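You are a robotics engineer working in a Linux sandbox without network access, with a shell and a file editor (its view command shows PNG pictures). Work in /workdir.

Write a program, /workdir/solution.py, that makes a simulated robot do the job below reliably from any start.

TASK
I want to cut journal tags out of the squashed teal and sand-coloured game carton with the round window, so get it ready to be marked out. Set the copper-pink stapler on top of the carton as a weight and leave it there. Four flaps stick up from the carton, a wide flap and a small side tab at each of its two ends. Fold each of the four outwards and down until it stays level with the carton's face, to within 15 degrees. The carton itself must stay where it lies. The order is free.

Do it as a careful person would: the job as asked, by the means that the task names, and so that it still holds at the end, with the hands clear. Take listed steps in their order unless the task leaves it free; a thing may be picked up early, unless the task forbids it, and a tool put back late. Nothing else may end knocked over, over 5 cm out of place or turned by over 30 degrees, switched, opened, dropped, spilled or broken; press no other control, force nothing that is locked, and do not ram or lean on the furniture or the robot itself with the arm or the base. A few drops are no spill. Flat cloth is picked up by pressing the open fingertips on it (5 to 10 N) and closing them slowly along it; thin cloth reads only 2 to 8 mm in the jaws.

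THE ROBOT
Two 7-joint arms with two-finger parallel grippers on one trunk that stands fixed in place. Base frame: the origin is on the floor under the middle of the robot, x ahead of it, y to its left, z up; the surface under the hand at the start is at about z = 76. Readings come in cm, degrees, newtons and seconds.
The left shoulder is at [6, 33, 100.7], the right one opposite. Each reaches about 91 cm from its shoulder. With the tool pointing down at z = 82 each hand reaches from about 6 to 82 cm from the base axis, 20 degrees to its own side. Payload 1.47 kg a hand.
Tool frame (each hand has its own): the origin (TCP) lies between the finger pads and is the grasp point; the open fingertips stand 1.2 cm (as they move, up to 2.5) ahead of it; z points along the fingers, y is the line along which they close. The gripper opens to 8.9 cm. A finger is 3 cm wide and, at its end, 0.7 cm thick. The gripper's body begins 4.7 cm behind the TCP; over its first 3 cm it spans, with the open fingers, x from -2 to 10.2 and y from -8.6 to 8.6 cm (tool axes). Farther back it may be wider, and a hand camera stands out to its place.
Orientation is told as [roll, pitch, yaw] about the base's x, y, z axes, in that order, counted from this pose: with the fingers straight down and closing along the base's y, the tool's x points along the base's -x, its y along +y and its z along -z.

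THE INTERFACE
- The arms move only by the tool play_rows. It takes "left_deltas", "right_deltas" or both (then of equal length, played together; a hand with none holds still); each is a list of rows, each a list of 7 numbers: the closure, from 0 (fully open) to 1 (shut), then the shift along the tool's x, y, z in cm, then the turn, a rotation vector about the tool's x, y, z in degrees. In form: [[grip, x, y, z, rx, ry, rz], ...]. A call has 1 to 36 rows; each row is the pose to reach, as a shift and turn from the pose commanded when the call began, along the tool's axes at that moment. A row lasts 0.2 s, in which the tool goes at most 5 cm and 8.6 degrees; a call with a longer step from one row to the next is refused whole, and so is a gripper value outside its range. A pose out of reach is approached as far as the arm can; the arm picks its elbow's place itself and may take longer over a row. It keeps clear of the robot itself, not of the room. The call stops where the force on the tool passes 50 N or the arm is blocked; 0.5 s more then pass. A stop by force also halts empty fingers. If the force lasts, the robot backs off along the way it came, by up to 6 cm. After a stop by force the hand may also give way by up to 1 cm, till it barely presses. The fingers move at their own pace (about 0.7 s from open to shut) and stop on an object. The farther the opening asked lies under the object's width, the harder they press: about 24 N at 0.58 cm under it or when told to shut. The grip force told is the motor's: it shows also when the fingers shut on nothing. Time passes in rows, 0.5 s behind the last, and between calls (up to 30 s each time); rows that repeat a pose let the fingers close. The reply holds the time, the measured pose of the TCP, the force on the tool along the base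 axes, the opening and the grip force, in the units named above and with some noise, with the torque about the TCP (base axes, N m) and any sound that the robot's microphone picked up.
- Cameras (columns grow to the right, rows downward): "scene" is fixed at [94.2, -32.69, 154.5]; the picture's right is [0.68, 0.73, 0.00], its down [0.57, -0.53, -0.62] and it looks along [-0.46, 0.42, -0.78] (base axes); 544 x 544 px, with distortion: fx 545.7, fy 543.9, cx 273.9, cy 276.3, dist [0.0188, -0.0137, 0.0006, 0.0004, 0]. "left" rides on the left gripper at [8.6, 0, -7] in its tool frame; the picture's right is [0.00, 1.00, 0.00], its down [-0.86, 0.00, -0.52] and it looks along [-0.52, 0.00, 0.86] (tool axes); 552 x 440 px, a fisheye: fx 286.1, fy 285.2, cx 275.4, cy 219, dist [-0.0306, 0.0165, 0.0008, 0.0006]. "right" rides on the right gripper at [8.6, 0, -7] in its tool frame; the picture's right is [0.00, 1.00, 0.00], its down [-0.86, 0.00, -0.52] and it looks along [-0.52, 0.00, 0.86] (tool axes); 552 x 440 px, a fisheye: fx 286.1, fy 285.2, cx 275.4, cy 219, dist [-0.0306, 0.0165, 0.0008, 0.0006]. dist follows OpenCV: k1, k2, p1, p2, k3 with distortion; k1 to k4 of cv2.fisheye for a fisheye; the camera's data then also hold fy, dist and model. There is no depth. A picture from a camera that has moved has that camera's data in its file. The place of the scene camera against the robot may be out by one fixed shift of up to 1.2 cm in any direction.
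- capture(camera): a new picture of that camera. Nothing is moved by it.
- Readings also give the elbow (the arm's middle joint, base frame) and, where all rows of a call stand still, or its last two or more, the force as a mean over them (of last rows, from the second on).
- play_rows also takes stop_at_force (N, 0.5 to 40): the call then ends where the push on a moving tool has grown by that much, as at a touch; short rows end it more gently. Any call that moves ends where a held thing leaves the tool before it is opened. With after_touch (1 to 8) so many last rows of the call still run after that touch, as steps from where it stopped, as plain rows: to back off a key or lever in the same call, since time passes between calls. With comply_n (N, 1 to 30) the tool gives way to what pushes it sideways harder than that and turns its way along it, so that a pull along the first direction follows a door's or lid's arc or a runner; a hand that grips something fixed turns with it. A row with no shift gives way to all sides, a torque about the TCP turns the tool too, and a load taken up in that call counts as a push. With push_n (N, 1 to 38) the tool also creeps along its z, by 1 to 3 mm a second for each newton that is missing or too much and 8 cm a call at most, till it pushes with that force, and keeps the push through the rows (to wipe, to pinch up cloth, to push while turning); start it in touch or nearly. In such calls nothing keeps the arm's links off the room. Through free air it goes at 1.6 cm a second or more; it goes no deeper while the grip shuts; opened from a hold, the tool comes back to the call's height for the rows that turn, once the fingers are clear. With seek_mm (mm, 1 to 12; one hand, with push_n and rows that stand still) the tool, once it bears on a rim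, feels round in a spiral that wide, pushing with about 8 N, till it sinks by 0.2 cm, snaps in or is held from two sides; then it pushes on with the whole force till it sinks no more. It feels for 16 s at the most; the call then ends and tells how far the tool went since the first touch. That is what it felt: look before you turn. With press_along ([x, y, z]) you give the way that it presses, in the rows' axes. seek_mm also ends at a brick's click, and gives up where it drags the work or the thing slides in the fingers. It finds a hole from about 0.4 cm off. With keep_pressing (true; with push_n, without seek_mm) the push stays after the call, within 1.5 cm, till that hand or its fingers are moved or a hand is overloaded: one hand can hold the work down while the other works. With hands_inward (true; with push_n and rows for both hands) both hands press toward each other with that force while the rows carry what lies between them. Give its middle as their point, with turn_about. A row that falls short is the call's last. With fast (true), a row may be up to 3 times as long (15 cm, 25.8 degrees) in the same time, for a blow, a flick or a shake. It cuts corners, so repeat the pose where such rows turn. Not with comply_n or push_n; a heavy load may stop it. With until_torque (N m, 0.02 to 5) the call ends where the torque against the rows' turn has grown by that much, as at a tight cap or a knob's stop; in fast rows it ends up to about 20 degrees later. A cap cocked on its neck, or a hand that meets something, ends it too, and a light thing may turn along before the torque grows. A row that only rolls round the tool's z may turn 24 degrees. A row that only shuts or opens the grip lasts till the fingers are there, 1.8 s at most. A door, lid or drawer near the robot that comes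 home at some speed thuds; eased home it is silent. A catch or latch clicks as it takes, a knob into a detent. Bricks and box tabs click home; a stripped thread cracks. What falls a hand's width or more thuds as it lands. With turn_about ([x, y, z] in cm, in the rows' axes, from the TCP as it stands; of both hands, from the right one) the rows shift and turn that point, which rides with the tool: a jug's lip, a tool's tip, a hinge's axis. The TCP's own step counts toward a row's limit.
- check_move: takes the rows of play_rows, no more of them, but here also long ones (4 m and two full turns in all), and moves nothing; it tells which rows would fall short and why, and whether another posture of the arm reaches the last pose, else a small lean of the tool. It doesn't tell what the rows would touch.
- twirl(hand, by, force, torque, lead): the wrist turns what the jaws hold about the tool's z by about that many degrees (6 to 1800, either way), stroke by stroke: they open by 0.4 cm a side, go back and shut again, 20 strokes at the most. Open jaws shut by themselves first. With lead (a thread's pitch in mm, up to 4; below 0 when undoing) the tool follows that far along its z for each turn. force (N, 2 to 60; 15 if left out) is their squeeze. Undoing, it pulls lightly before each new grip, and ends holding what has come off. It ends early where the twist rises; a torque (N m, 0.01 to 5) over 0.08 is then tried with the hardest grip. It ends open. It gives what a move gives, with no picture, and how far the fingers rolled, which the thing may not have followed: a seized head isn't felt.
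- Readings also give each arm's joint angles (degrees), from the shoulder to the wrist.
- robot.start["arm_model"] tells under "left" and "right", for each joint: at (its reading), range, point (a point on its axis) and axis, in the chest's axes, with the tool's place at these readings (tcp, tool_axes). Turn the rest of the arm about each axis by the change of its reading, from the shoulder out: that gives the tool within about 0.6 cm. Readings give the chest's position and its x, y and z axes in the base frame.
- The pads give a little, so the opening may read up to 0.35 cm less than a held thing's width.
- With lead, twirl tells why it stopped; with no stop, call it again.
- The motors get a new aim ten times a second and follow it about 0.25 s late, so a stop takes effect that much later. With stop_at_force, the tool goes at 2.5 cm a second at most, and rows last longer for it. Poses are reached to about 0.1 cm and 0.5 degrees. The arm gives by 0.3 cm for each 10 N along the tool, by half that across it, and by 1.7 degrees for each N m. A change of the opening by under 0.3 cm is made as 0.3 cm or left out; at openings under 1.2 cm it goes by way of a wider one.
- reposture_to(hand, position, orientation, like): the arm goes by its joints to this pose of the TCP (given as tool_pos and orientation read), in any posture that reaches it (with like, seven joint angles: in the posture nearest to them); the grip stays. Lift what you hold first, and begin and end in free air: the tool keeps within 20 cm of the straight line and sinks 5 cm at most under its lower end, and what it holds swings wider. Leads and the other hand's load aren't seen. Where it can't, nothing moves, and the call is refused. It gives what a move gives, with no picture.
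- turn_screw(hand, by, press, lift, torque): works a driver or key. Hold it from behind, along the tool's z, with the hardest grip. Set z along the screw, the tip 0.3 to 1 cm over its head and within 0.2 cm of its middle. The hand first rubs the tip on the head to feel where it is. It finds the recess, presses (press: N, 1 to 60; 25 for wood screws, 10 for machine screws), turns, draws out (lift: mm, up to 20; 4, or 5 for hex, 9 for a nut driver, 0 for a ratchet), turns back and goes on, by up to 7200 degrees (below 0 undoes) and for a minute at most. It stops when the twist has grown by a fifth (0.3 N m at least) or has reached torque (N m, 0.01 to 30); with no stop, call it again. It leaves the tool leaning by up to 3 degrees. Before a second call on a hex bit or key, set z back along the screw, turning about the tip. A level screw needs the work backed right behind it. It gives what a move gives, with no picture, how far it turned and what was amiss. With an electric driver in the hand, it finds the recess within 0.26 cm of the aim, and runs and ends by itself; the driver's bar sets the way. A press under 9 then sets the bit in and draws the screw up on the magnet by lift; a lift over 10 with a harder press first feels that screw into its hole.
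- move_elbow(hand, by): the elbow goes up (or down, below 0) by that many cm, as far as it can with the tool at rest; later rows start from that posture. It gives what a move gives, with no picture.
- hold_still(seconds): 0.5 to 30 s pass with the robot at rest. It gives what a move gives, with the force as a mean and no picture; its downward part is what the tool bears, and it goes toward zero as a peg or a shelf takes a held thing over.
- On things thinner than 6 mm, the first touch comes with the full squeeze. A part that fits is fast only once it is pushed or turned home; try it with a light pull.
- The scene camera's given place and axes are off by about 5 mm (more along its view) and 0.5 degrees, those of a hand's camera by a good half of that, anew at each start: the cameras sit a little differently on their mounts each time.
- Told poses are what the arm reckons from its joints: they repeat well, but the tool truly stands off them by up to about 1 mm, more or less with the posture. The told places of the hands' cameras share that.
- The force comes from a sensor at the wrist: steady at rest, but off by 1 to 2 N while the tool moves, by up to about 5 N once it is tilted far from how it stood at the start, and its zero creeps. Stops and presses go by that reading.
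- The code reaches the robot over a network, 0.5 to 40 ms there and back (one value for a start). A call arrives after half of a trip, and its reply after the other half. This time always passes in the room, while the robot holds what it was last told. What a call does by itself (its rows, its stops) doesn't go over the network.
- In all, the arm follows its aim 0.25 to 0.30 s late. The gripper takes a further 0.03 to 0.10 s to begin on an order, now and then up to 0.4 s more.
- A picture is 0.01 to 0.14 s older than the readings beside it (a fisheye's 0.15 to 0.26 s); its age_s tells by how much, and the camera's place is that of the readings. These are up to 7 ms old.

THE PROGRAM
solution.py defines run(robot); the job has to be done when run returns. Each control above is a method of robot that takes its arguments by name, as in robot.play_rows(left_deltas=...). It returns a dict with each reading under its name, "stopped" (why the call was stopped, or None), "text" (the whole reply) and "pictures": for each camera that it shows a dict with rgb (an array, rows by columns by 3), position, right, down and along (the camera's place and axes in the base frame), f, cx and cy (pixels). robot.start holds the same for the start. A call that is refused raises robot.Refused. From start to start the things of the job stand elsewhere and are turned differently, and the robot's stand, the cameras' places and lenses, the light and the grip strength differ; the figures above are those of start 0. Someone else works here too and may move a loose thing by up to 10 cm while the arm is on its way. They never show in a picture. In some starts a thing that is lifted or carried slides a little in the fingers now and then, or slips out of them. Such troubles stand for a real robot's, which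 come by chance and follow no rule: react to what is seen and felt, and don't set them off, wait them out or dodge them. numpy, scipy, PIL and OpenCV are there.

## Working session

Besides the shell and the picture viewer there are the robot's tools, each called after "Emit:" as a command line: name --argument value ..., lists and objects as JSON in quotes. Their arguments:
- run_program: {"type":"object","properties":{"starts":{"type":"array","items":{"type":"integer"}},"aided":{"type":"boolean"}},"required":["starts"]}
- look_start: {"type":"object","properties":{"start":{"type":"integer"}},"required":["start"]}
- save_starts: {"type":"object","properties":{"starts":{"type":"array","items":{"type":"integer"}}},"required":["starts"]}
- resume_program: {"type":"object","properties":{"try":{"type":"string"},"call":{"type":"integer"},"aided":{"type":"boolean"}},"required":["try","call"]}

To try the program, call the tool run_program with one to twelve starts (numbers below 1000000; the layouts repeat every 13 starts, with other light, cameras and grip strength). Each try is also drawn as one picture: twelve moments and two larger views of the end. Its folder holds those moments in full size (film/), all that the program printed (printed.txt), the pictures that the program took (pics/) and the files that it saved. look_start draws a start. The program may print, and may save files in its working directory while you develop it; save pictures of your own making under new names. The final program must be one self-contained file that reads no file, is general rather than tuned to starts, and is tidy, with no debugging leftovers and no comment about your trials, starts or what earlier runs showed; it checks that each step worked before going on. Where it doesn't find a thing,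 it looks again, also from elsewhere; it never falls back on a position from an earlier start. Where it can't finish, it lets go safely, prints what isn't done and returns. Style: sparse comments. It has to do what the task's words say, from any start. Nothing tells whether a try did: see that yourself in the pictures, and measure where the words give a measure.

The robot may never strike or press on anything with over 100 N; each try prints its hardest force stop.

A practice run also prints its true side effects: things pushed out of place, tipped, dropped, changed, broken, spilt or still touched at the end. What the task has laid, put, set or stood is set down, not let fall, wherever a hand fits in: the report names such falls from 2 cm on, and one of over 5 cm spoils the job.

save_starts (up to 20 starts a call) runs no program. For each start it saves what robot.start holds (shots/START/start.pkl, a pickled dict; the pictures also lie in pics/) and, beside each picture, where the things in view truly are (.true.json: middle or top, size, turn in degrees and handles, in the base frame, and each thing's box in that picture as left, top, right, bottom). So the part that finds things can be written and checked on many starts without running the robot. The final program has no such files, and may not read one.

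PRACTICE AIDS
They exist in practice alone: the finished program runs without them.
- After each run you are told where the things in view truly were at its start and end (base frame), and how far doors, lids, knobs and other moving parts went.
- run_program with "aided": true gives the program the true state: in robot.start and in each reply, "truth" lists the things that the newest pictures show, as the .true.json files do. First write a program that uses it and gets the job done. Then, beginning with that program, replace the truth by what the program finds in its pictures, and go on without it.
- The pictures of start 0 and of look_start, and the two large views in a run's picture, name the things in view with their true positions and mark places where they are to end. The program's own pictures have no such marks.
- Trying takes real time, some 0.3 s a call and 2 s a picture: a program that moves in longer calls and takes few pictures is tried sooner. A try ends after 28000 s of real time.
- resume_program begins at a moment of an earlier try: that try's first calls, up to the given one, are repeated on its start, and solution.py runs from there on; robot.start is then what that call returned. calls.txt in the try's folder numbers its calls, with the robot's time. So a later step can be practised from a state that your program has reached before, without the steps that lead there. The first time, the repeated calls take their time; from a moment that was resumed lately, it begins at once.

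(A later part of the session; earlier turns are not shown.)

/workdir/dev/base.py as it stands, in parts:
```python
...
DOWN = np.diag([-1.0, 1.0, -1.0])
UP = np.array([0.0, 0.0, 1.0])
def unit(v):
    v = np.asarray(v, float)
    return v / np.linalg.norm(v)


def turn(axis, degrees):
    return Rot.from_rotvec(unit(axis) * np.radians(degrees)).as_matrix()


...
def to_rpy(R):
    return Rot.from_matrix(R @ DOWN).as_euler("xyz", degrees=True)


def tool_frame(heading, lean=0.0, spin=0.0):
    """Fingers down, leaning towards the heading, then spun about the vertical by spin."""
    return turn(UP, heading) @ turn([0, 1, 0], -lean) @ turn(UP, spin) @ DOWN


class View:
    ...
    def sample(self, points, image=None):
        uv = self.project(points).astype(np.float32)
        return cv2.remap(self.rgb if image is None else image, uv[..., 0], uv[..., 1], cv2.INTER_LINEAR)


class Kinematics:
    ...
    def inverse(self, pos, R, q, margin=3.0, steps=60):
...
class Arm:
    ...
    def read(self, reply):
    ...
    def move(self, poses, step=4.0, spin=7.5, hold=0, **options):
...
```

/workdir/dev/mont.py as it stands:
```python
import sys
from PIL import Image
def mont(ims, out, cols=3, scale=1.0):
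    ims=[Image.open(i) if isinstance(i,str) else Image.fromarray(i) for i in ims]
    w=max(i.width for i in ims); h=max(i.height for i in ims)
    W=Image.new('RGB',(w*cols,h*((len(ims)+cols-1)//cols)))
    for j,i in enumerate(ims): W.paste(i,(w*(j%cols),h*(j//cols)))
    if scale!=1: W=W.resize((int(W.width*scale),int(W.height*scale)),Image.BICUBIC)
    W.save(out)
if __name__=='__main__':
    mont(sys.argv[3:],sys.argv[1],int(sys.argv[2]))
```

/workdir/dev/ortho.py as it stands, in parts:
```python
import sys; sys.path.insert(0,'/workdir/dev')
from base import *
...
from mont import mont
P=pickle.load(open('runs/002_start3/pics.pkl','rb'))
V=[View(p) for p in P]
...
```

View /workdir/v/m.png

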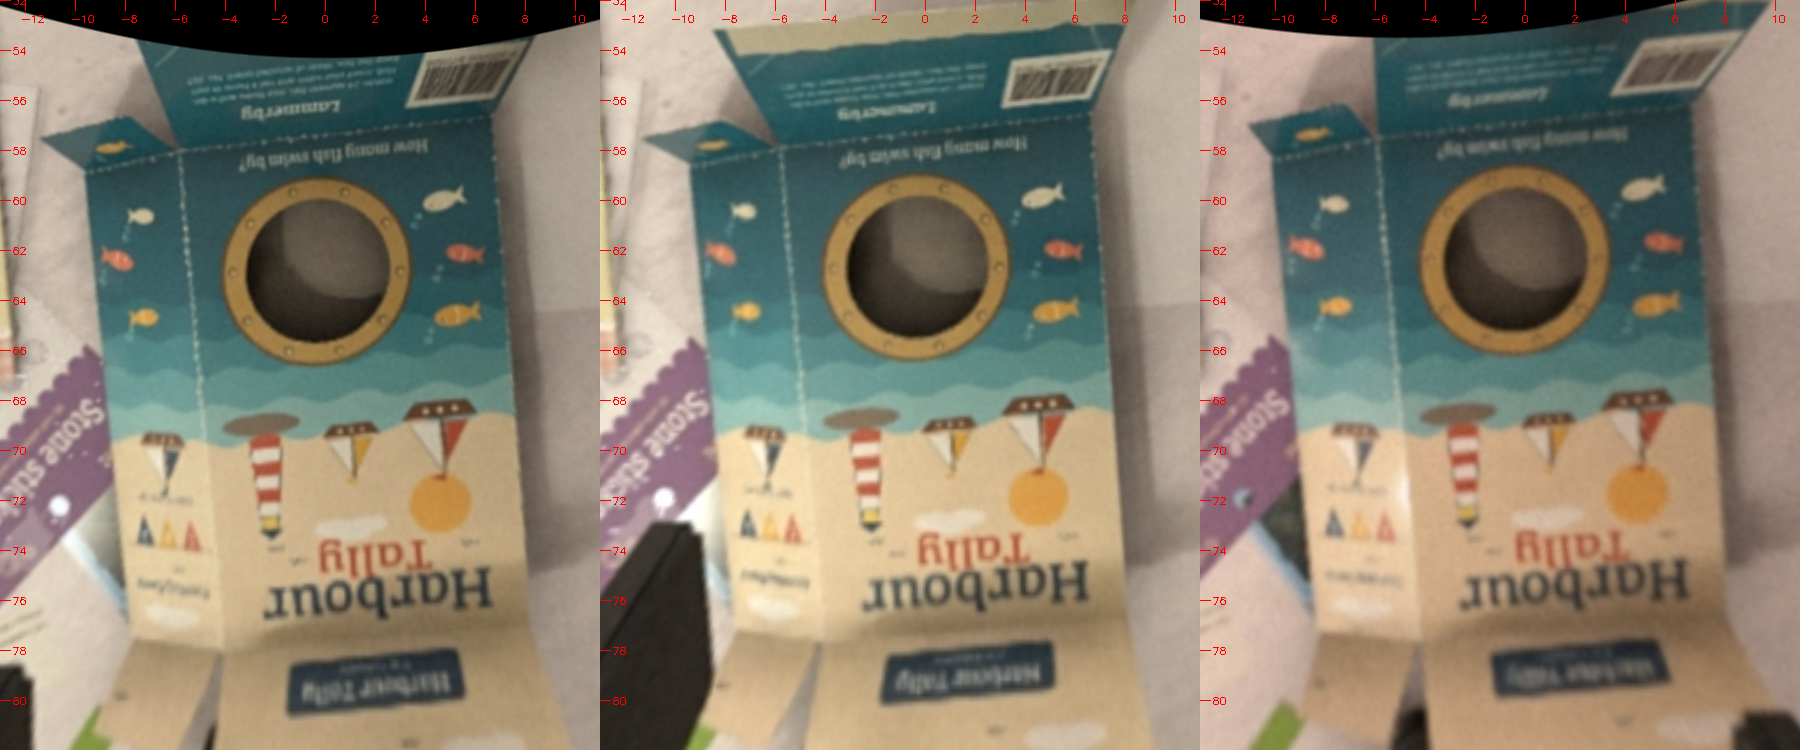

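```bash
cd /workdir; cat > dev/flapview.py <<'EOF'
import sys; sys.path.insert(0,'/workdir/dev')
from base import *
import pickle
from mont import mont
P=pickle.load(open('runs/002_start3/pics.pkl','rb'))
V=[View(p) for p in P]
F={'bar':([57.2,.4,77.8],[-.11,.99,-.01]),'blue':([58.2,-8.1,77.1],[-.17,.93,.34]),'top':([77.2,2.0,77.8],[.07,-1,.01]),'sand':([78,-6.2,77.1],[.17,-.93,-.34])}
def grid(name,ang,W,H,res):
    p,a=F[name]; a=unit(a); out=unit(np.cross(UP,a)); n=np.cross(a,out)
    d=out*np.cos(np.radians(ang))+n*np.sin(np.radians(ang))
    R,S=np.meshgrid(np.arange(H,-1,-res),np.arange(-W,W,res),indexing='ij')
    return np.array(p)+R[...,None]*d+S[...,None]*a
rows=[]
for name,angs,vs,W,H,res in [('bar',[58,70],[0,1,5,6,13],8,9,0.05),('top',[70,76],[0,1,2,5,12],8,9,0.05),('blue',[70],[0,1,5,12,13],4,4,0.025),('sand',[70],[0,1,5,12,13],4,4,0.025)]:
  for ang in angs:
    for i in vs:
        im=V[i].sample(grid(name,ang,W,H,res)).copy()
        for r in range(0,H): cv2.line(im,(0,int((H-r)/res)),(8,int((H-r)/res)),(255,0,0))
        for s in range(-W,W): cv2.line(im,(int((s+W)/res),0),(int((s+W)/res),8 if s else 16),(255,0,0))
        cv2.putText(im,f'{name} {ang} v{i}',(10,30),0,0.4,(255,0,0))
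        rows.append(im)
mont(rows,'v/m.png',5)
EOF
python3 dev/flapview.py
```

```text
(no output)
```

View /workdir/v/m.png

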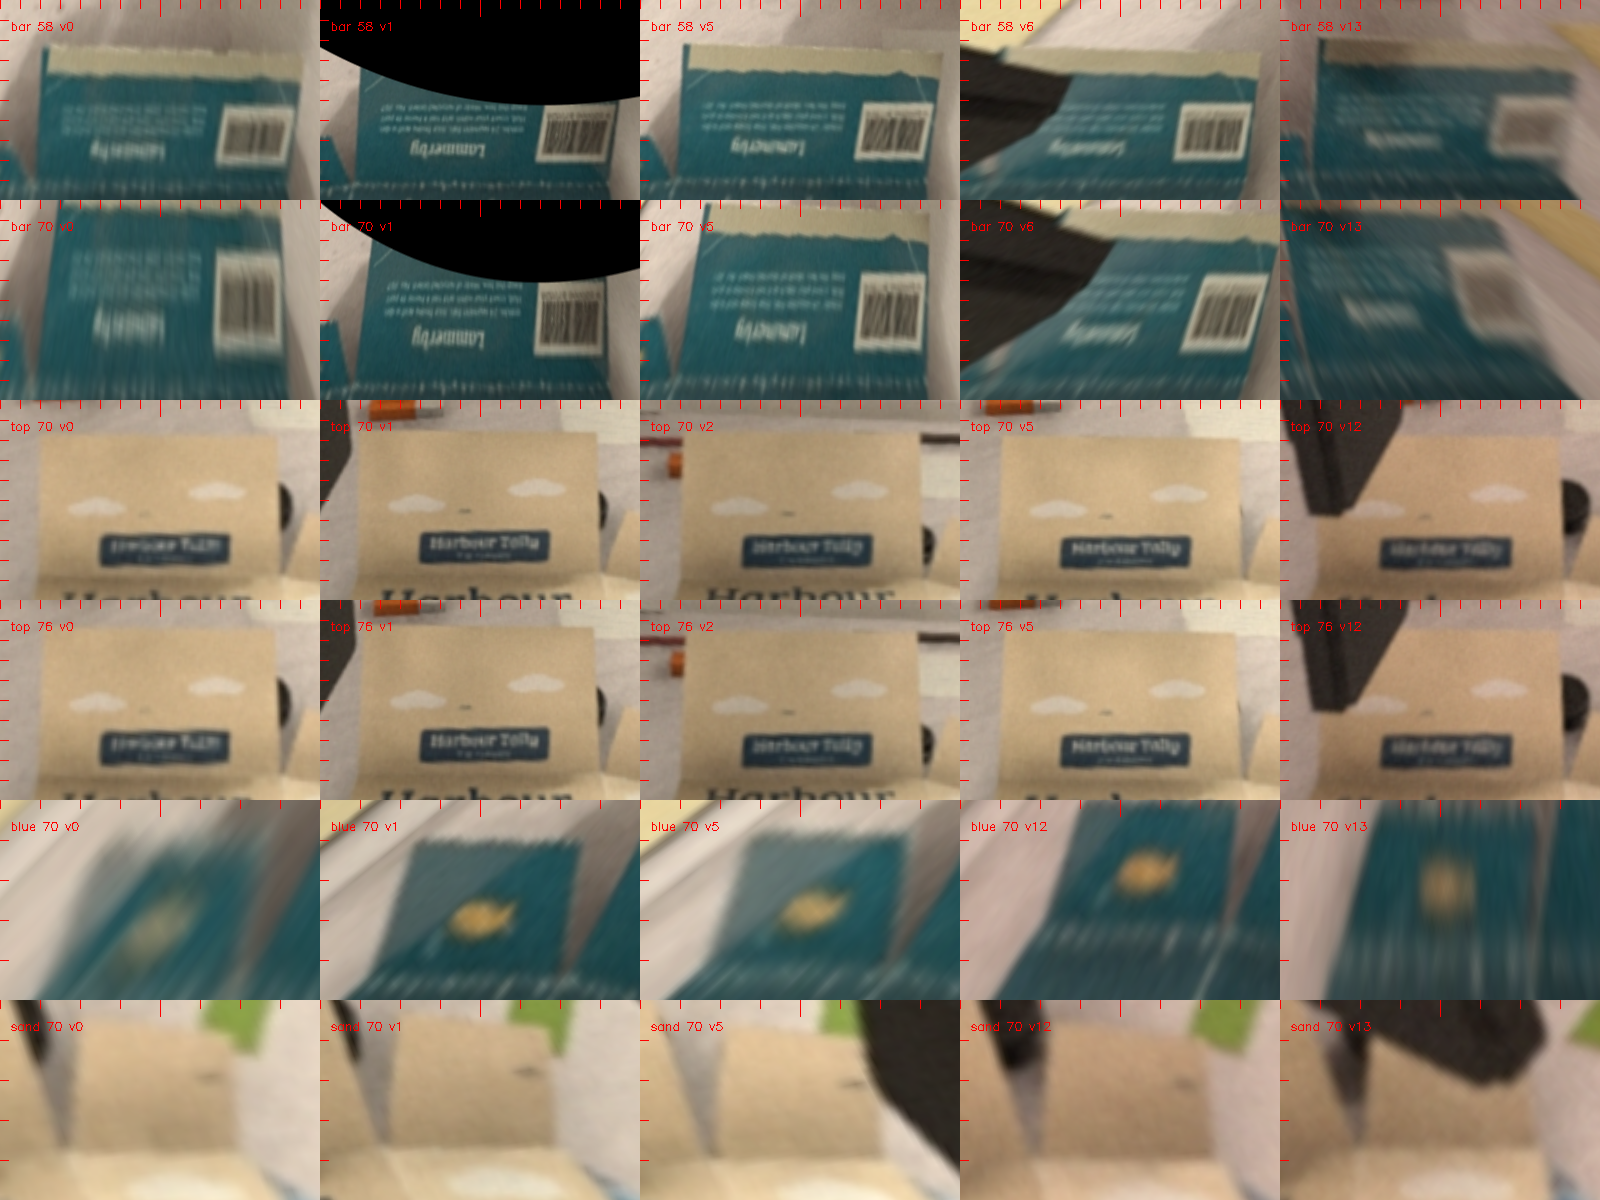

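```bash
cd /workdir; cat > dev/tr.py <<'EOF'
SEEN = {}
def truth(reply):
    for t in reply.get("truth") or []:
        SEEN[t["name"]] = t
    return SEEN
NAMES = {"bar": "barcode flap of the game carton", "blue": "blue side tab of the game carton", "top": "top flap of the game carton", "sand": "sand side tab of the game carton"}
def state(a, tag=""):
    T = truth(a.reply)
    c = T["flattened game carton"]; s = T["rose-gold stapler"]
    print(tag, "t", a.reply["time_s"], "p", a.pos.round(2).tolist(), "F", a.force.tolist(), "q", [T[n]["now"] for n in NAMES.values()], "c", c["centre"], c["yaw"], c["tilt"], "s", s["centre"], s["yaw"], s["tilt"], a.reply["stopped"] or "")
EOF
cat > dev/e2.py <<'EOF'
def run(robot):
    L, Rr = Arm(robot, "left"), Arm(robot, "right")
    truth(robot.start)
    Rr.move([([40, -30, 105], DOWN)])
    L.grip = 1.0
    L.move([([48, 22, 90], DOWN), ([48, 22, 80], DOWN)])
    L.move([([48, 22, 76], DOWN)], step=0.2, stop_at_force=3)
    state(L, "touch"); print(L.reply["text"].split("\n")[-3:], L.gap)
    L.move([([48, 22, 92], DOWN), ([60, 1, 92], DOWN)])
    robot.capture(camera="scene")
    T = truth(L.reply)
    f = T[NAMES["bar"]]
    p = np.array(f["pivot"]); a = unit(f["axis"]); out = unit(np.cross(UP, a)); n = np.cross(a, out)
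    R = tool_frame(6)
    TIP = 2.4
    def at(ang, r=4.5):
        e = p + r * (out * np.cos(np.radians(ang)) + n * np.sin(np.radians(ang)))
        return e - 1.5 * out + TIP * UP, R
    L.move([(at(80)[0] + 6 * UP, R), at(80)])
    for ang in [60, 50, 40, 70, 30, 20, 70, 10, 5, 0, 60, 0, -5, -10, -15, 60]:
        e = L.pos + 1.5 * out - TIP * UP - p
        a0 = np.degrees(np.arctan2(e @ n, e @ out))
        L.move([at(x) for x in np.linspace(a0, ang, int(abs(a0 - ang) / 5) + 2)[1:]], hold=3, stop_at_force=10)
        state(L, f"ang {ang}")
        print("     ", T[NAMES["bar"]]["centre"])
    for i in range(3):
        L.read(robot.hold_still(seconds=5)); state(L, "wait")
    L.move([(L.pos + 10 * UP, R)])
    robot.capture(camera="scene")
EOF
cat dev/base.py dev/tr.py dev/e2.py > solution.py
```

```text
(no output)
```

Emit:
run_program --starts '[3]' --aided true

```text
start 3: the program ran to its end; ended at 66 s after 27 calls; force stops 0; side effects: none; picture: runs/003_start3/film.png
truly, at the start (base frame, cm): rose-gold stapler middle [35.7, 11.5, 77.4], turned 155.0 degrees; flattened game carton middle [67.4, -1.2, 77.0], turned -90.0 degrees; barcode flap of the game carton middle [55.4, 0.4, 80.7], turned to 70.0 degrees (shut -5.0, open 150.0); blue side tab of the game carton middle [57.7, -8.4, 78.6], turned to 70.0 degrees (shut -5.0, open 150.0); top flap of the game carton middle [78.1, 2.1, 81.4], turned to 70.0 degrees (shut -5.0, open 150.0); sand side tab of the game carton middle [78.6, -6.6, 78.6], turned to 70.0 degrees (shut -5.0, open 150.0); blank manila tag middle [56.0, 20.0, 76.0], turned -84.0 degrees; blank ivory tag middle [70.0, 21.0, 76.0], turned -98.0 degrees; blank sage tag middle [71.0, 29.0, 76.0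], turned -86.0 degrees; long white offcut middle [57.4, 8.6, 76.0], turned -89.0 degrees; cream hang card with a checked header middle [57.7, -20.5, 76.2], turned -85.0 degrees; cap of the glue pen middle [63.5, -31.9, 87.1], turned -116.0 degrees; plain white card middle [60.3, -19.3, 76.0], turned -97.0 degrees; glue pen middle [63.6, -31.8, 81.8], turned -116.0 degrees; binder clip middle [90.0, 22.0, 76.8], turned -70.0 degrees; windmill postage stamp middle [65.3, -17.3, 76.3], turned -86.0 degrees
truly, at the end (base frame, cm): rose-gold stapler middle [35.7, 11.5, 77.4], turned 155.0 degrees; flattened game carton middle [67.7, -1.3, 77.0], turned -90.0 degrees; barcode flap of the game carton middle [54.1, 0.1, 76.9], turned to -3.7 degrees (shut -5.0, open 150.0); blue side tab of the game carton middle [57.9, -8.5, 78.6], turned to 70.0 degrees (shut -5.0, open 150.0); top flap of the game carton middle [78.4, 2.0, 81.4], turned to 69.9 degrees (shut -5.0, open 150.0); sand side tab of the game carton middle [78.8, -6.6, 78.6], turned to 70.0 degrees (shut -5.0, open 150.0); long white offcut middle [57.6, 8.6, 76.0], turned -89.0 degrees; landscape picture card middle [73.9, -7.9, 76.0], turned -52.0 degrees; windmill postage stamp middle [65.3, -17.3, 76.3], turned -86.0 degrees; blank manila tag middle [56.0, 20.0, 76.0], turned -84.0 degrees; plain white card middle [60.3, -19.3, 76.0], turned -97.0 degrees; cream hang card with a checked header middle [57.7, -20.5, 76.2], turned -85.0 degrees; plum-headed sticker card sealed in its sleeve middle [67.5, -17.3, 76.1], turned -133.0 degrees; stapler arm middle [34.9, 11.9, 80.7], turned to -0.0 degrees (shut 0.0, open 7.0); staple magazine middle [35.6, 11.6, 78.6], turned to -0.0 degrees (shut 0.0, open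 4.0); cap of the glue pen middle [63.5, -31.9, 87.1], turned -116.0 degrees
truly, parts that move: barcode flap of the game carton turns from -5 (shut) to 150 (open) degrees: 70 at the start, -3.7 to 70 on the way, -3.7 at the end; blue side tab of the game carton turns from -5 (shut) to 150 (open) degrees: 70 at the start, 70 to 70 on the way, 70 at the end; top flap of the game carton turns from -5 (shut) to 150 (open) degrees: 70 at the start, 69.9 to 70 on the way, 69.9 at the end; sand side tab of the game carton turns from -5 (shut) to 150 (open) degrees: 70 at the start, 70 to 70 on the way, 70 at the end; stapler arm turns from 0 (shut) to 7 (open) degrees: -0 at the start, -0 to -0 on the way, -0 at the end; staple magazine turns from 0 (shut) to 4 (open) degrees: -0 at the start, -0 to -0 on the way, -0 at the end
 [40.6, 70.0, 70.0, 70.0] c [67.4, -1.2, 77.0] -90.0 0 s [35.7, 11.5, 77.4] 155.0 0 
      [54.2, 0.3, 79.5]
ang 20 t 22.5 p [54.44, 0.09, 81.73] F [0.0, 0.2, -0.2] q [29.8, 70.0, 70.0, 70.0] c [67.4, -1.2, 77.0] -90.0 0 s [35.7, 11.5, 77.4] 155.0 0 
      [53.9, 0.2, 78.9]
ang 70 t 25.9 p [57.17, 0.44, 84.4] F [0.0, 0.3, 0.3] q [29.8, 70.0, 70.0, 70.0] c [67.4, -1.2, 77.0] -90.0 0 s [35.7, 11.5, 77.4] 155.0 0 
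      [53.9, 0.2, 78.9]
ang 10 t 29.7 p [54.23, 0.07, 81.03] F [-0.1, 0.2, 0.3] q [20.1, 70.0, 70.0, 70.0] c [67.4, -1.2, 77.0] -90.0 0 s [35.7, 11.5, 77.4] 155.0 0 
      [53.8, 0.2, 78.3]
ang 5 t 31.2 p [54.26, 0.08, 80.58] F [0.1, 0.3, 0.2] q [15.3, 70.0, 70.0, 70.0] c [67.4, -1.2, 77.0] -90.0 0 s [35.7, 11.5, 77.4] 155.0 0 
      [53.8, 0.2, 78.1]
ang 0 t 32.6 p [54.25, 0.09, 80.2] F [0.4, 0.2, 0.1] q [3.4, 70.0, 70.0, 70.0] c [67.4, -1.2, 77.0] -90.0 0 s [35.7, 11.5, 77.4] 155.0 0 
      [53.8, 0.2, 77.4]
ang 60 t 36.2 p [56.4, 0.41, 84.04] F [0.2, 0.1, 0.2] q [3.4, 70.0, 70.0, 70.0] c [67.4, -1.2, 77.0] -90.0 0 s [35.7, 11.5, 77.4] 155.0 0 
      [53.8, 0.2, 77.4]
ang 0 t 39.8 p [54.24, 0.02, 80.28] F [0.2, 0.4, 0.2] q [3.4, 70.0, 70.0, 70.0] c [67.4, -1.2, 77.0] -90.0 0 s [35.7, 11.5, 77.4] 155.0 0 
      [53.8, 0.2, 77.4]
ang -5 t 41.4 p [54.21, 0.05, 79.87] F [0.3, -0.4, 2.4] q [-3.7, 70.0, 70.0, 70.0] c [67.4, -1.2, 77.0] -90.0 0 s [35.7, 11.5, 77.4] 155.0 0 
      [53.9, 0.2, 76.9]
ang -10 t 43.0 p [54.3, 0.0, 79.81] F [-2.5, 1.4, 9.4] q [-3.5, 70.0, 70.0, 70.0] c [67.5, -1.2, 77.0] -90.0 1 s [35.7, 11.5, 77.4] 155.0 0 
      [54.0, 0.2, 76.9]
ang -15 t 44.1 p [54.34, -0.03, 79.83] F [-0.6, 0.5, 2.8] q [-3.7, 70.0, 69.9, 70.0] c [67.7, -1.3, 77.0] -90.0 1 s [35.7, 11.5, 77.4] 155.0 0 stopped in row 3 (left hand): the force on the tool changed by as much as was asked; the commanded pose now lies on the row's line, as far along as the tool got
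      [54.1, 0.1, 76.9]
ang 60 t 47.9 p [56.49, 0.28, 84.03] F [0.2, -0.2, 0.3] q [-3.7, 70.0, 69.9, 70.0] c [67.7, -1.3, 77.0] -90.0 0 s [35.7, 11.5, 77.4] 155.0 0 
      [54.1, 0.1, 76.9]
wait t 53.5 p [56.49, 0.28, 84.03] F [0.3, 0.0, 0.4] q [-3.7, 70.0, 69.9, 70.0] c [67.7, -1.3, 77.0] -90.0 0 s [35.7, 11.5, 77.4] 155.0 0 
wait t 59.0 p [56.49, 0.28, 84.03] F [0.1, 0.3, 0.6] q [-3.7, 70.0, 69.9, 70.0] c [67.7, -1.3, 77.0] -90.0 0 s [35.7, 11.5, 77.4] 155.0 0 
wait t 64.5 p [56.49, 0.28, 84.03] F [0.2, -0.3, 0.4] q [-3.7, 70.0, 69.9, 70.0] c [67.7, -1.3, 77.0] -90.0 0 s [35.7, 11.5, 77.4] 155.0 0
```

```bash
cd /workdir; head -14 runs/003_start3/printed.txt | cut -c1-330; python3 dev/mont.py v/m.png 2 $(ls runs/003_start3/film/*.png | sed -n '7p;12p')
```

```text
touch t 6.1 p [48.0, 21.95, 78.42] F [0.3, 0.3, 0.0] q [70.0, 70.0, 70.0, 70.0] c [67.4, -1.2, 77.0] -90.0 0 s [35.7, 11.5, 77.4] 155.0 0 stopped in row 10 (left hand): the force on the tool changed by as much as was asked; the commanded pose now lies on the row's line, as far along as the tool got
['chest position: [0.01, 0.02, 100.7]', 'chest axes: [[1.0, 0.0, 0.0], [0.0, 1.0, 0.0], [0.0, 0.0, 1.0]]', "stopped in row 10 (left hand): the force on the tool changed by as much as was asked; the commanded pose now lies on the row's line, as far along as the tool got"] 0.0
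ang 60 t 12.2 p [56.44, 0.42, 84.09] F [0.1, 0.0, 0.0] q [70.0, 70.0, 70.0, 70.0] c [67.4, -1.2, 77.0] -90.0 0 s [35.7, 11.5, 77.4] 155.0 0 
      [55.4, 0.4, 80.7]
ang 50 t 13.8 p [55.87, 0.25, 83.64] F [0.5, 0.1, 0.2] q [61.4, 70.0, 70.0, 70.0] c [67.4, -1.2, 77.0] -90.0 0 s [35.7, 11.5, 77.4] 155.0 0 
      [55.0, 0.4, 80.4]
ang 40 t 15.6 p [55.22, 0.26, 83.14] F [0.2, 0.0, 0.5] q [50.7, 70.0, 70.0, 70.0] c [67.4, -1.2, 77.0] -90.0 0 s [35.7, 11.5, 77.4] 155.0 0 
      [54.5, 0.3, 80.0]
ang 70 t 17.9 p [57.14, 0.45, 84.4] F [0.2, 0.2, 0.4] q [50.7, 70.0, 70.0, 70.0] c [67.4, -1.2, 77.0] -90.0 0 s [35.7, 11.5, 77.4] 155.0 0 
      [54.5, 0.3, 80.0]
ang 30 t 20.7 p [54.87, 0.16, 82.47] F [0.5, 0.2, 0.1] q [40.6, 70.0, 70.0, 70.0] c [67.4, -1.2, 77.0] -90.0 0 s [35.7, 11.5, 77.4] 155.0 0 
      [54.2, 0.3, 79.5]
ang 20 t 22.5 p [54.44, 0.09, 81.73] F [0.0, 0.2, -0.2] q [29.8, 70.0, 70.0, 70.0] c [67.4, -1.2, 77.0] -90.0 0 s [35.7, 11.5, 77.4] 155.0 0 
      [53.9, 0.2, 78.9]
```

View /workdir/v/m.png

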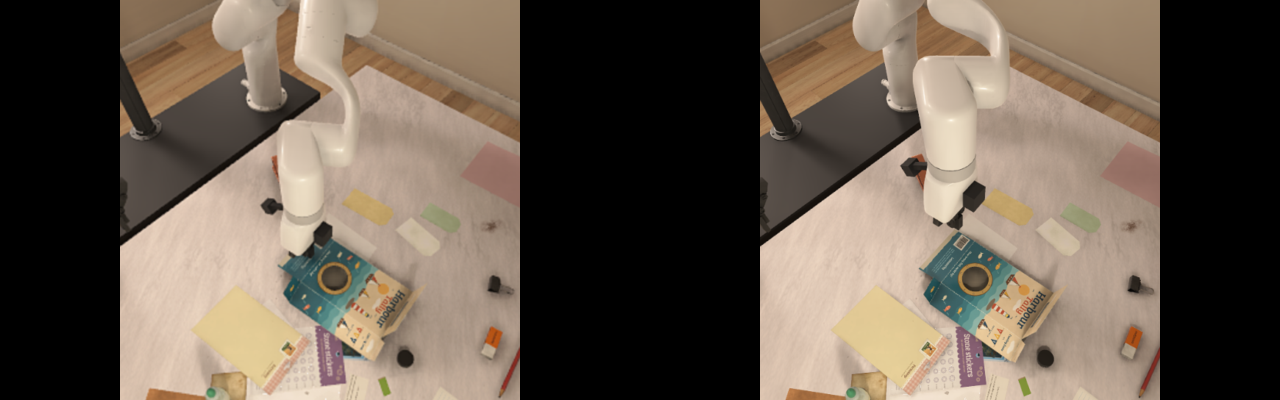

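```bash
cd /workdir
cat > dev/e3.py <<'EOF'
import pickle
def posture(a, pos, R):
    best = None
    sg = 1 if a.side == "left" else -1
    for q7 in (-120, 0, 120):
        q, miss = a.kin.inverse(np.array(pos, float), R, [20, 20, 0, 80, 0, 60, q7])
        cost = miss * 100 + abs(q[6]) / 100
        if best is None or cost < best[0]: best = cost, q, miss
    return best[1:]
def swing(a, pos, R):
    q, miss = posture(a, pos, R)
    a.read(a.robot.reposture_to(hand=a.side, position=[float(x) for x in pos], orientation=to_rpy(R).tolist(), like=q.tolist()))
    print("swing", q.round(), miss, a.q, a.pos, a.reply["time_s"], a.reply["stopped"])
def run(robot):
    L, Rr = Arm(robot, "left"), Arm(robot, "right")
    truth(robot.start)
    pics = []
    def snap(c):
        pics.append(dict(robot.capture(camera=c)["pictures"][c]))
    Rr.move([([30, -38, 105], DOWN)])
    s = SEEN["rose-gold stapler"]; c = np.array(s["centre"]); yaw = s["yaw"]
    for h, back, z, lean in [(yaw, 0, 95, 0), (yaw, 0, 88, 0), (yaw + 90, 4, 88, 0), (yaw + 90, 10, 84, 0), (yaw - 90, 10, 84, 0), (yaw - 90, 0, 95, 0), (yaw + 180, 0, 90, 0)]:
        R = tool_frame(h, lean)
        p = c + R[:, 0] * back; p[2] = z
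        L.move([([L.pos[0], L.pos[1], 98], L.R)])
        swing(L, [p[0], p[1], 98], R)
        L.move([(p, R)], hold=1)
        snap("left")
    L.grip = 1.0
    L.move([([L.pos[0], L.pos[1], 98], L.R)])
    swing(L, [58, 30, 98], tool_frame(0, 0, 180))
    for lean, roll in [(0, 0), (-10, 0), (10, 0), (20, 0), (30, 0), (45, 0), (55, 0), (0, 20), (45, 20)]:
        R = turn([1, 0, 0], roll) @ tool_frame(0, lean, 180)
        L.move([([58, 30, 82], R), ([58, 30, 79.6], R)])
        L.move([([58, 30, 76], R)], step=0.15, stop_at_force=2)
        sup = max(-(R @ [x, y, 2.42])[2] for x in (-1.5, 1.5) for y in (-.7, .7))
        print(lean, roll, "h", round(L.pos[2] - 76, 2), "box", round(sup, 2), L.force, L.reply["left_moment"], (L.reply["stopped"] or "")[:30])
        if lean in (0, 45) and roll == 0: snap("scene"); snap("left")
        L.move([([58, 30, 82], R)])
    pickle.dump(pics, open("pics.pkl", "wb"))
EOF
cat dev/base.py dev/tr.py dev/e3.py > solution.py
```

```text
(no output)
```

Emit:
run_program --starts '[7]' --aided true

```text
start 7: the program ran to its end; ended at 83 s after 62 calls; force stops 0; side effects: none; picture: runs/004_start7/film.png
truly, at the start (base frame, cm): rose-gold stapler middle [39.5, 13.0, 77.4], turned 133.0 degrees; flattened game carton middle [67.4, -1.2, 77.0], turned -90.0 degrees; barcode flap of the game carton middle [55.4, 0.4, 80.7], turned to 70.0 degrees (shut -5.0, open 150.0); blue side tab of the game carton middle [57.7, -8.4, 78.6], turned to 70.0 degrees (shut -5.0, open 150.0); top flap of the game carton middle [78.1, 2.1, 81.4], turned to 70.0 degrees (shut -5.0, open 150.0); sand side tab of the game carton middle [78.6, -6.6, 78.6], turned to 70.0 degrees (shut -5.0, open 150.0); stapler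 arm middle [39.0, 13.6, 80.7], turned to -0.0 degrees (shut 0.0, open 7.0); staple magazine middle [39.5, 13.1, 78.6], turned to -0.0 degrees (shut 0.0, open 4.0); blank manila tag middle [56.0, 20.0, 76.0], turned -84.0 degrees; cap of the glue pen middle [63.5, -31.9, 87.1], turned -116.0 degrees; long white offcut middle [57.4, 8.6, 76.0], turned -89.0 degrees; cream hang card with a checked header middle [57.7, -20.5, 76.2], turned -85.0 degrees; plain white card middle [60.3, -19.3, 76.0], turned -97.0 degrees; glue pen middle [63.6, -31.8, 81.8], turned -116.0 degrees; windmill postage stamp middle [65.3, -17.3, 76.3], turned -86.0 degrees; aged tan card middle [63.9, -31.5, 76.1], turned -135.0 degrees
truly, at the end (base frame, cm): rose-gold stapler middle [39.5, 13.0, 77.4], turned 133.0 degrees; flattened game carton middle [67.4, -1.2, 77.0], turned -90.0 degrees; barcode flap of the game carton middle [55.4, 0.4, 80.7], turned to 70.0 degrees (shut -5.0, open 150.0); blue side tab of the game carton middle [57.7, -8.4, 78.6], turned to 70.0 degrees (shut -5.0, open 150.0); top flap of the game carton middle [78.1, 2.1, 81.4], turned to 70.0 degrees (shut -5.0, open 150.0); sand side tab of the game carton middle [78.6, -6.6, 78.6], turned to 70.0 degrees (shut -5.0, open 150.0); blank manila tag middle [56.0, 20.0, 76.0], turned -84.0 degrees; blank sage tag middle [71.0, 29.0, 76.0], turned -86.0 degrees; blank ivory tag middle [70.0, 21.0, 76.0], turned -98.0 degrees; long white offcut middle [57.4, 8.6, 76.0], turned -89.0 degrees; stapler arm middle [39.0, 13.6, 80.7], turned to -0.0 degrees (shut 0.0, open 7.0); staple magazine middle [39.5, 13.1, 78.6], turned to -0.0 degrees (shut 0.0, open 4.0); sheet of pink paper middle [77.0, 52.0, 76.0], its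 own corners [[66.6, 59.5, 76.0], [67.4, 43.5, 76.0], [87.4, 44.5, 76.0], [86.6, 60.5, 76.0]], 100% lying open; binder clip middle [90.0, 22.0, 76.8], turned -70.0 degrees; thread spool middle [94.0, 30.0, 78.1], turned -90.0 degrees; cap of the glue pen middle [63.5, -31.9, 87.1], turned -116.0 degrees
truly, parts that move: barcode flap of the game carton turns from -5 (shut) to 150 (open) degrees: 70 at the start, 70 to 70 on the way, 70 at the end; blue side tab of the game carton turns from -5 (shut) to 150 (open) degrees: 70 at the start, 70 to 70 on the way, 70 at the end; top flap of the game carton turns from -5 (shut) to 150 (open) degrees: 70 at the start, 70 to 70 on the way, 70 at the end; sand side tab of the game carton turns from -5 (shut) to 150 (open) degrees: 70 at the start, 70 to 70 on the way, 70 at the end; stapler arm turns from 0 (shut) to 7 (open) degrees: -0 at the start, -0 to -0 on the way, -0 at the end; staple magazine turns from 0 (shut) to 4 (open) degrees: -0 at the start, -0 to -0 on the way, -0 at the end
swing [ 20. -16.  10. 131.   3.  65. -19.] 8.097054778103726e-05 [ 19.8 -16.    9.9 131.1   3.3  64.7 -19.1] [39.5  13.07 97.95] 5.9 None
swing [ 20. -16.  10. 131.   3.  65. -19.] 8.097054778103726e-05 [ 19.8 -15.7  10.2 130.8   2.9  64.9 -18.7] [39.51 12.99 97.95] 8.5 None
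swing [ 27. -13.  -1. 129.  -0.  65.  69.] 0.0008573299284432669 [ 2.480e+01 -1.320e+01  5.000e-01  1.287e+02  1.000e-01  6.450e+01
  6.820e+01] [42.44 15.76 98.  ] 13.6 None
swing [ 24.  -8.  -5. 124.  -1.  64.  62.] 5.870261182743582e-05 [ 20.5  -8.2  -2.6 123.6  -0.3  64.6  61. ] [46.83 19.86 98.05] 17.1 None
swing [ 34. -19.  11. 134.   4.  65. -95.] 2.643782402579286e-05 [ 35.3 -19.1   9.5 133.7   3.4  65.  -94.2] [32.16  6.14 98.03] 23.9 None
swing [  21.  -16.    9.  131.    3.   65. -109.] 6.039150043093359e-05 [  20.9  -15.7    9.   130.8    2.8   64.9 -108.5] [39.56 13.02 97.97] 28.1 None
swing [ 28. -16.   2. 131.   1.  65. 163.] 0.0009908651330271686 [ 25.4 -15.7   5.1 131.    1.4  64.7 162.8] [39.48 12.96 97.94] 35.9 None
swing [ 11.   9.  -8. 103.   1.  67.   2.] 0.00021903817997529304 [ 13.    9.3 -10.4 103.7   1.9  67.    2.1] [58.02 30.   97.96] 42.0 None
0 0 h 2.43 box 2.42 [-0.4 -0.2  0.5] [0.03, -0.06, 0.0] stopped in row 10 (left hand):
-10 0 h 2.65 box 2.64 [-0.2 -0.2  0.4] [0.01, -0.01, 0.01] stopped in row 9 (left hand): 
10 0 h 2.68 box 2.64 [-0.3 -0.5  0.7] [0.06, -0.02, 0.01] stopped in row 8 (left hand): 
20 0 h 2.81 box 2.79 [-0.2 -0.4  1.1] [0.05, 0.02, 0.01] stopped in row 7 (left hand): 
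30 0 h 2.86 box 2.85 [-0.6 -0.1  0.9] [0.02, -0.01, 0.01] stopped in row 7 (left hand): 
45 0 h 2.79 box 2.77 [-1.1 -0.1  1. ] [-0.02, 0.0, 0.02] stopped in row 8 (left hand): 
55 0 h 2.63 box 2.62 [-1.2 -0.3  1.4] [0.01, 0.04, 0.02] stopped in row 9 (left hand): 
0 20 h 2.44 box 2.51 [-0.1 -0.2  0.4] [-0.02, 0.0, 0.0] stopped in row 10 (left hand):
45 20 h 2.75 box 2.84 [-0.9 -0.2  1.6] [-0.06, 0.04, -0.02] stopped in row 8 (left hand):
```

```bash
cd /workdir; python3 - <<'EOF'
import sys; sys.path.insert(0,'dev')
import pickle, cv2
from mont import mont
P=pickle.load(open('runs/004_start7/pics.pkl','rb'))
ims=[P[i]['rgb'] for i in (1,2,3,4,5,8)]
ims+=[cv2.resize(P[i]['rgb'][80:300,130:406],None,fx=2,fy=2,interpolation=cv2.INTER_CUBIC) for i in (7,9)]+[P[10]['rgb']]
mont(ims,'v/m.png',3)
EOF
```

```text
(no output)
```

View /workdir/v/m.png

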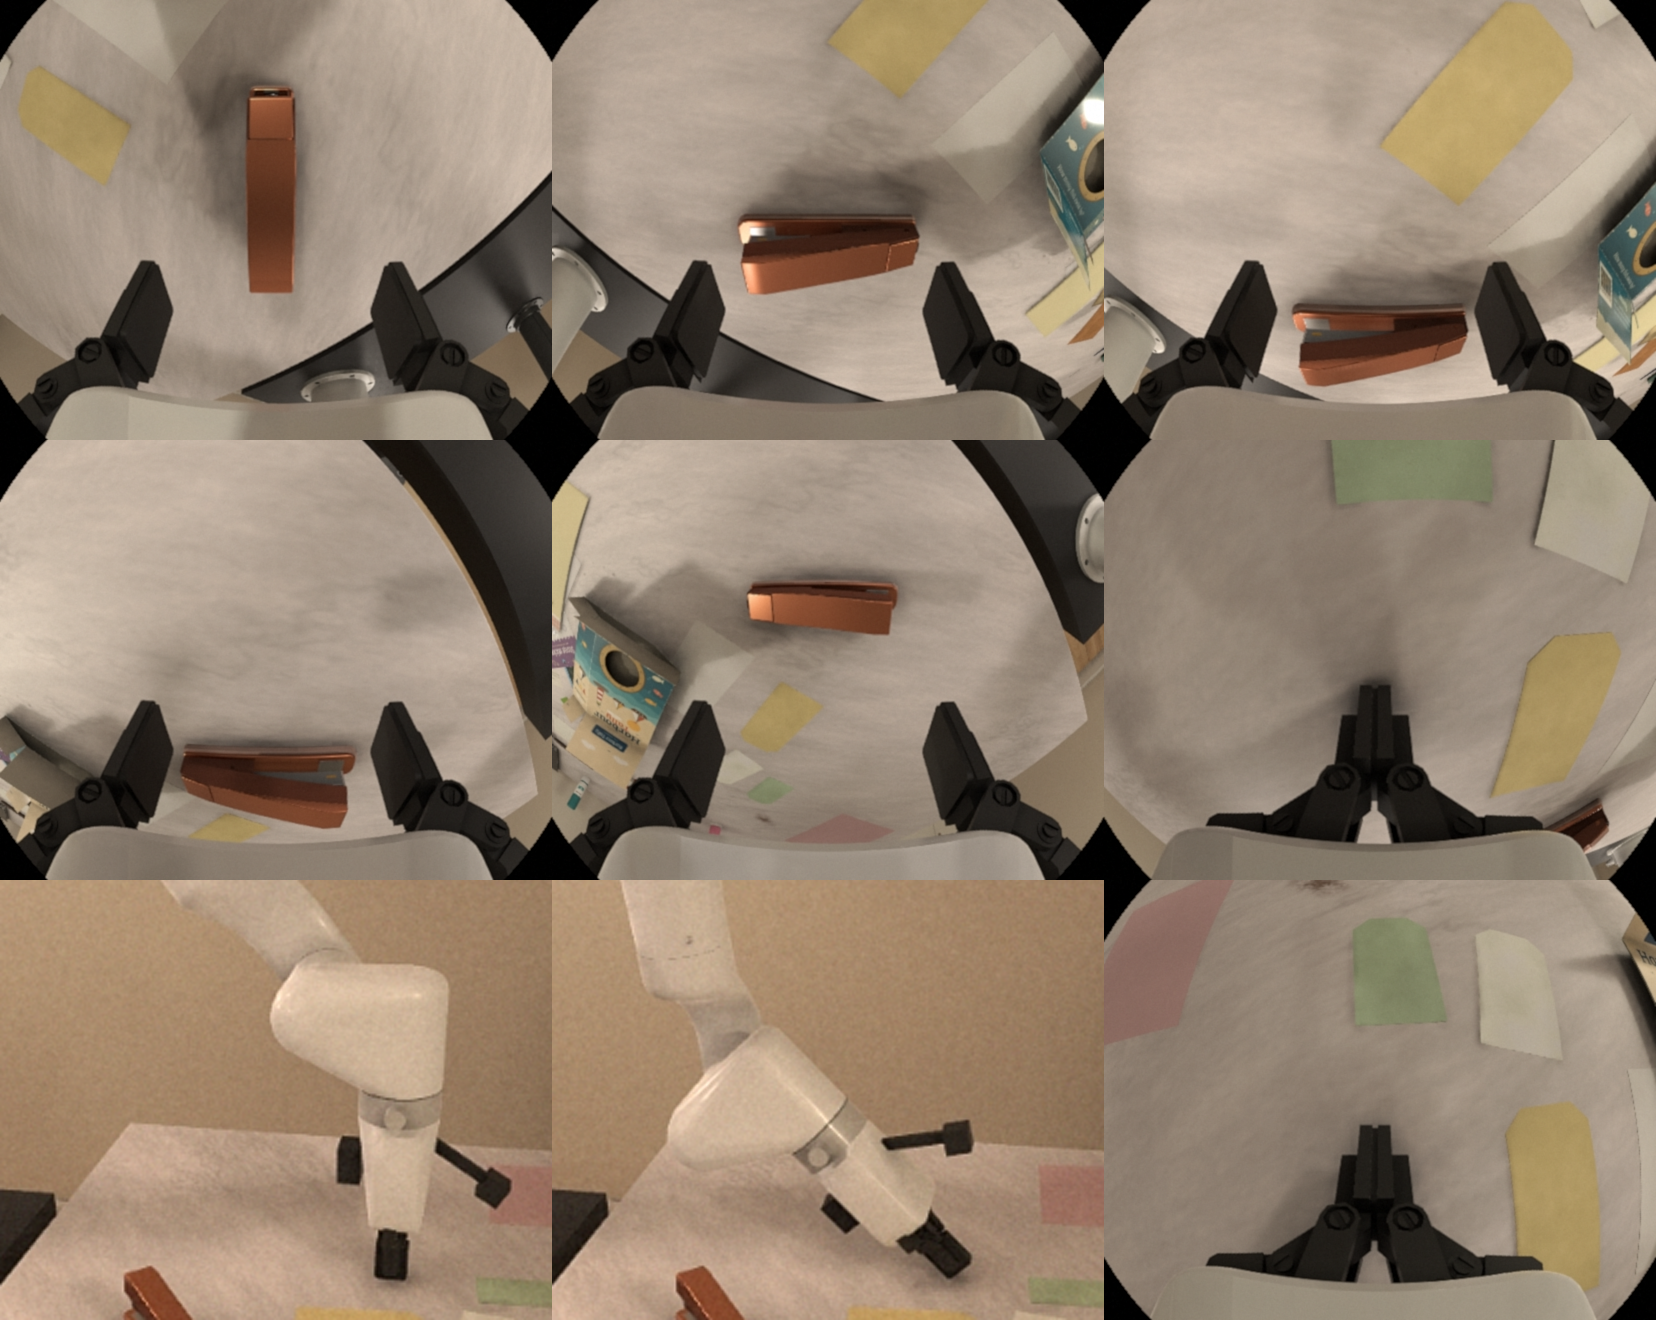

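```bash
cd /workdir
cat > dev/e4.py <<'EOF'
import pickle
def posture(a, pos, R):
    best = None
    for q7 in (-120, 0, 120):
        q, miss = a.kin.inverse(np.array(pos, float), R, [20, 20, 0, 80, 0, 60, q7])
        cost = miss * 100 + abs(q[6]) / 100
        if best is None or cost < best[0]: best = cost, q, miss
    return best[1:]
def swing(a, pos, R):
    q, miss = posture(a, pos, R)
    a.read(a.robot.reposture_to(hand=a.side, position=[float(x) for x in pos], orientation=to_rpy(R).tolist(), like=q.tolist()))
    print("swing", q.round(), round(miss, 2), a.q, a.pos, a.reply["time_s"], a.reply["stopped"])
TIP = np.array([[x, y, 2.42] for x in (-1.5, 1.5) for y in (-.5, .5)])
def run(robot):
    L, Rr = Arm(robot, "left"), Arm(robot, "right")
    truth(robot.start)
    pics = []
    def snap(c, tag):
        r = robot.capture(camera=c); truth(r)
        pics.append(dict(r["pictures"][c], tag=tag, truth={k: v for k, v in SEEN.items() if "carton" in k}))
    def fold(a, name, r, s, end, heading, lean):
        f = SEEN[NAMES[name]]
        p = np.array(f["pivot"]); ax = unit(f["axis"]); out = unit(np.cross(UP, ax)); n = np.cross(ax, out)
        z = tool_frame(heading, lean)[:, 2]
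        x = out * np.sign(out[0]); x = unit(x - z * (x @ z))
        R = np.c_[x, np.cross(z, x), z]
        c = TIP @ R.T; low = c[np.argmin(c @ n)]
        def at(ang):
            return p + s * ax + r * (out * np.cos(np.radians(ang)) + n * np.sin(np.radians(ang))) - low
        lead = at(70) - out * (max((c - low) @ out) + 1.8)
        a.move([(lead * [1, 1, 0] + [0, 0, 90], R), (lead, R)], step=3)
        state(a, name + " lead")
        for seg in ([70, 60, 50], [40, 30, 20], [15, 10, end]):
            a.move([(at(t), R) for t in seg], step=0.6, hold=2, stop_at_force=6)
            state(a, f"{name} {seg[-1]}"); print("     err", (a.pos - at(seg[-1])).round(2), a.q)
        a.move([(a.pos + 3 * n, R)])
        state(a, name + " done")
        snap(a.side, name)
        a.move([(a.pos * [1, 1, 0] + [-4, 0, 90], R)])
        snap(a.side, name + " hi")
    L.grip = Rr.grip = 1.0
    Rr.move([([30, -38, 105], DOWN)])
    swing(L, [58, 8, 100], tool_frame(0, 20, 180))
    snap("left", "pre")
    R = tool_frame(0, 20, 180)
    c = TIP @ R.T; low = c[np.argmin(c[:, 2])]
    for xy in [(73, 5), (73, -2), (64.5, 5), (77, 5)]:
        L.move([(np.r_[xy, 86] - low, R), (np.r_[xy, 78.8] - low, R)])
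        L.move([(np.r_[xy, 77] - low, R)], step=0.1, stop_at_force=1.5)
        print(xy, (L.pos + L.R @ R.T @ low).round(2)); state(L, "touch")
        L.move([(np.r_[xy, 88] - low, R)])
    fold(L, "bar", 5, 0, -5, 0, 12)
    fold(L, "top", 4.5, -3, 7, -15, 42)
    L.move([([60, 20, 100], R), ([35, 35, 105], R)])
    swing(Rr, [58, -12, 100], tool_frame(0, 20, 180))
    snap("right", "pre")
    fold(Rr, "blue", 2.3, 0, 3, 30, 15)
    fold(Rr, "sand", 2.2, 0, 3, 20, 42)
    Rr.move([([60, -20, 100], R), ([35, -35, 105], R)])
    snap("scene", "end")
    pickle.dump(pics, open("pics.pkl", "wb"))
EOF
cat dev/base.py dev/tr.py dev/e4.py > solution.py
```

```text
(no output)
```

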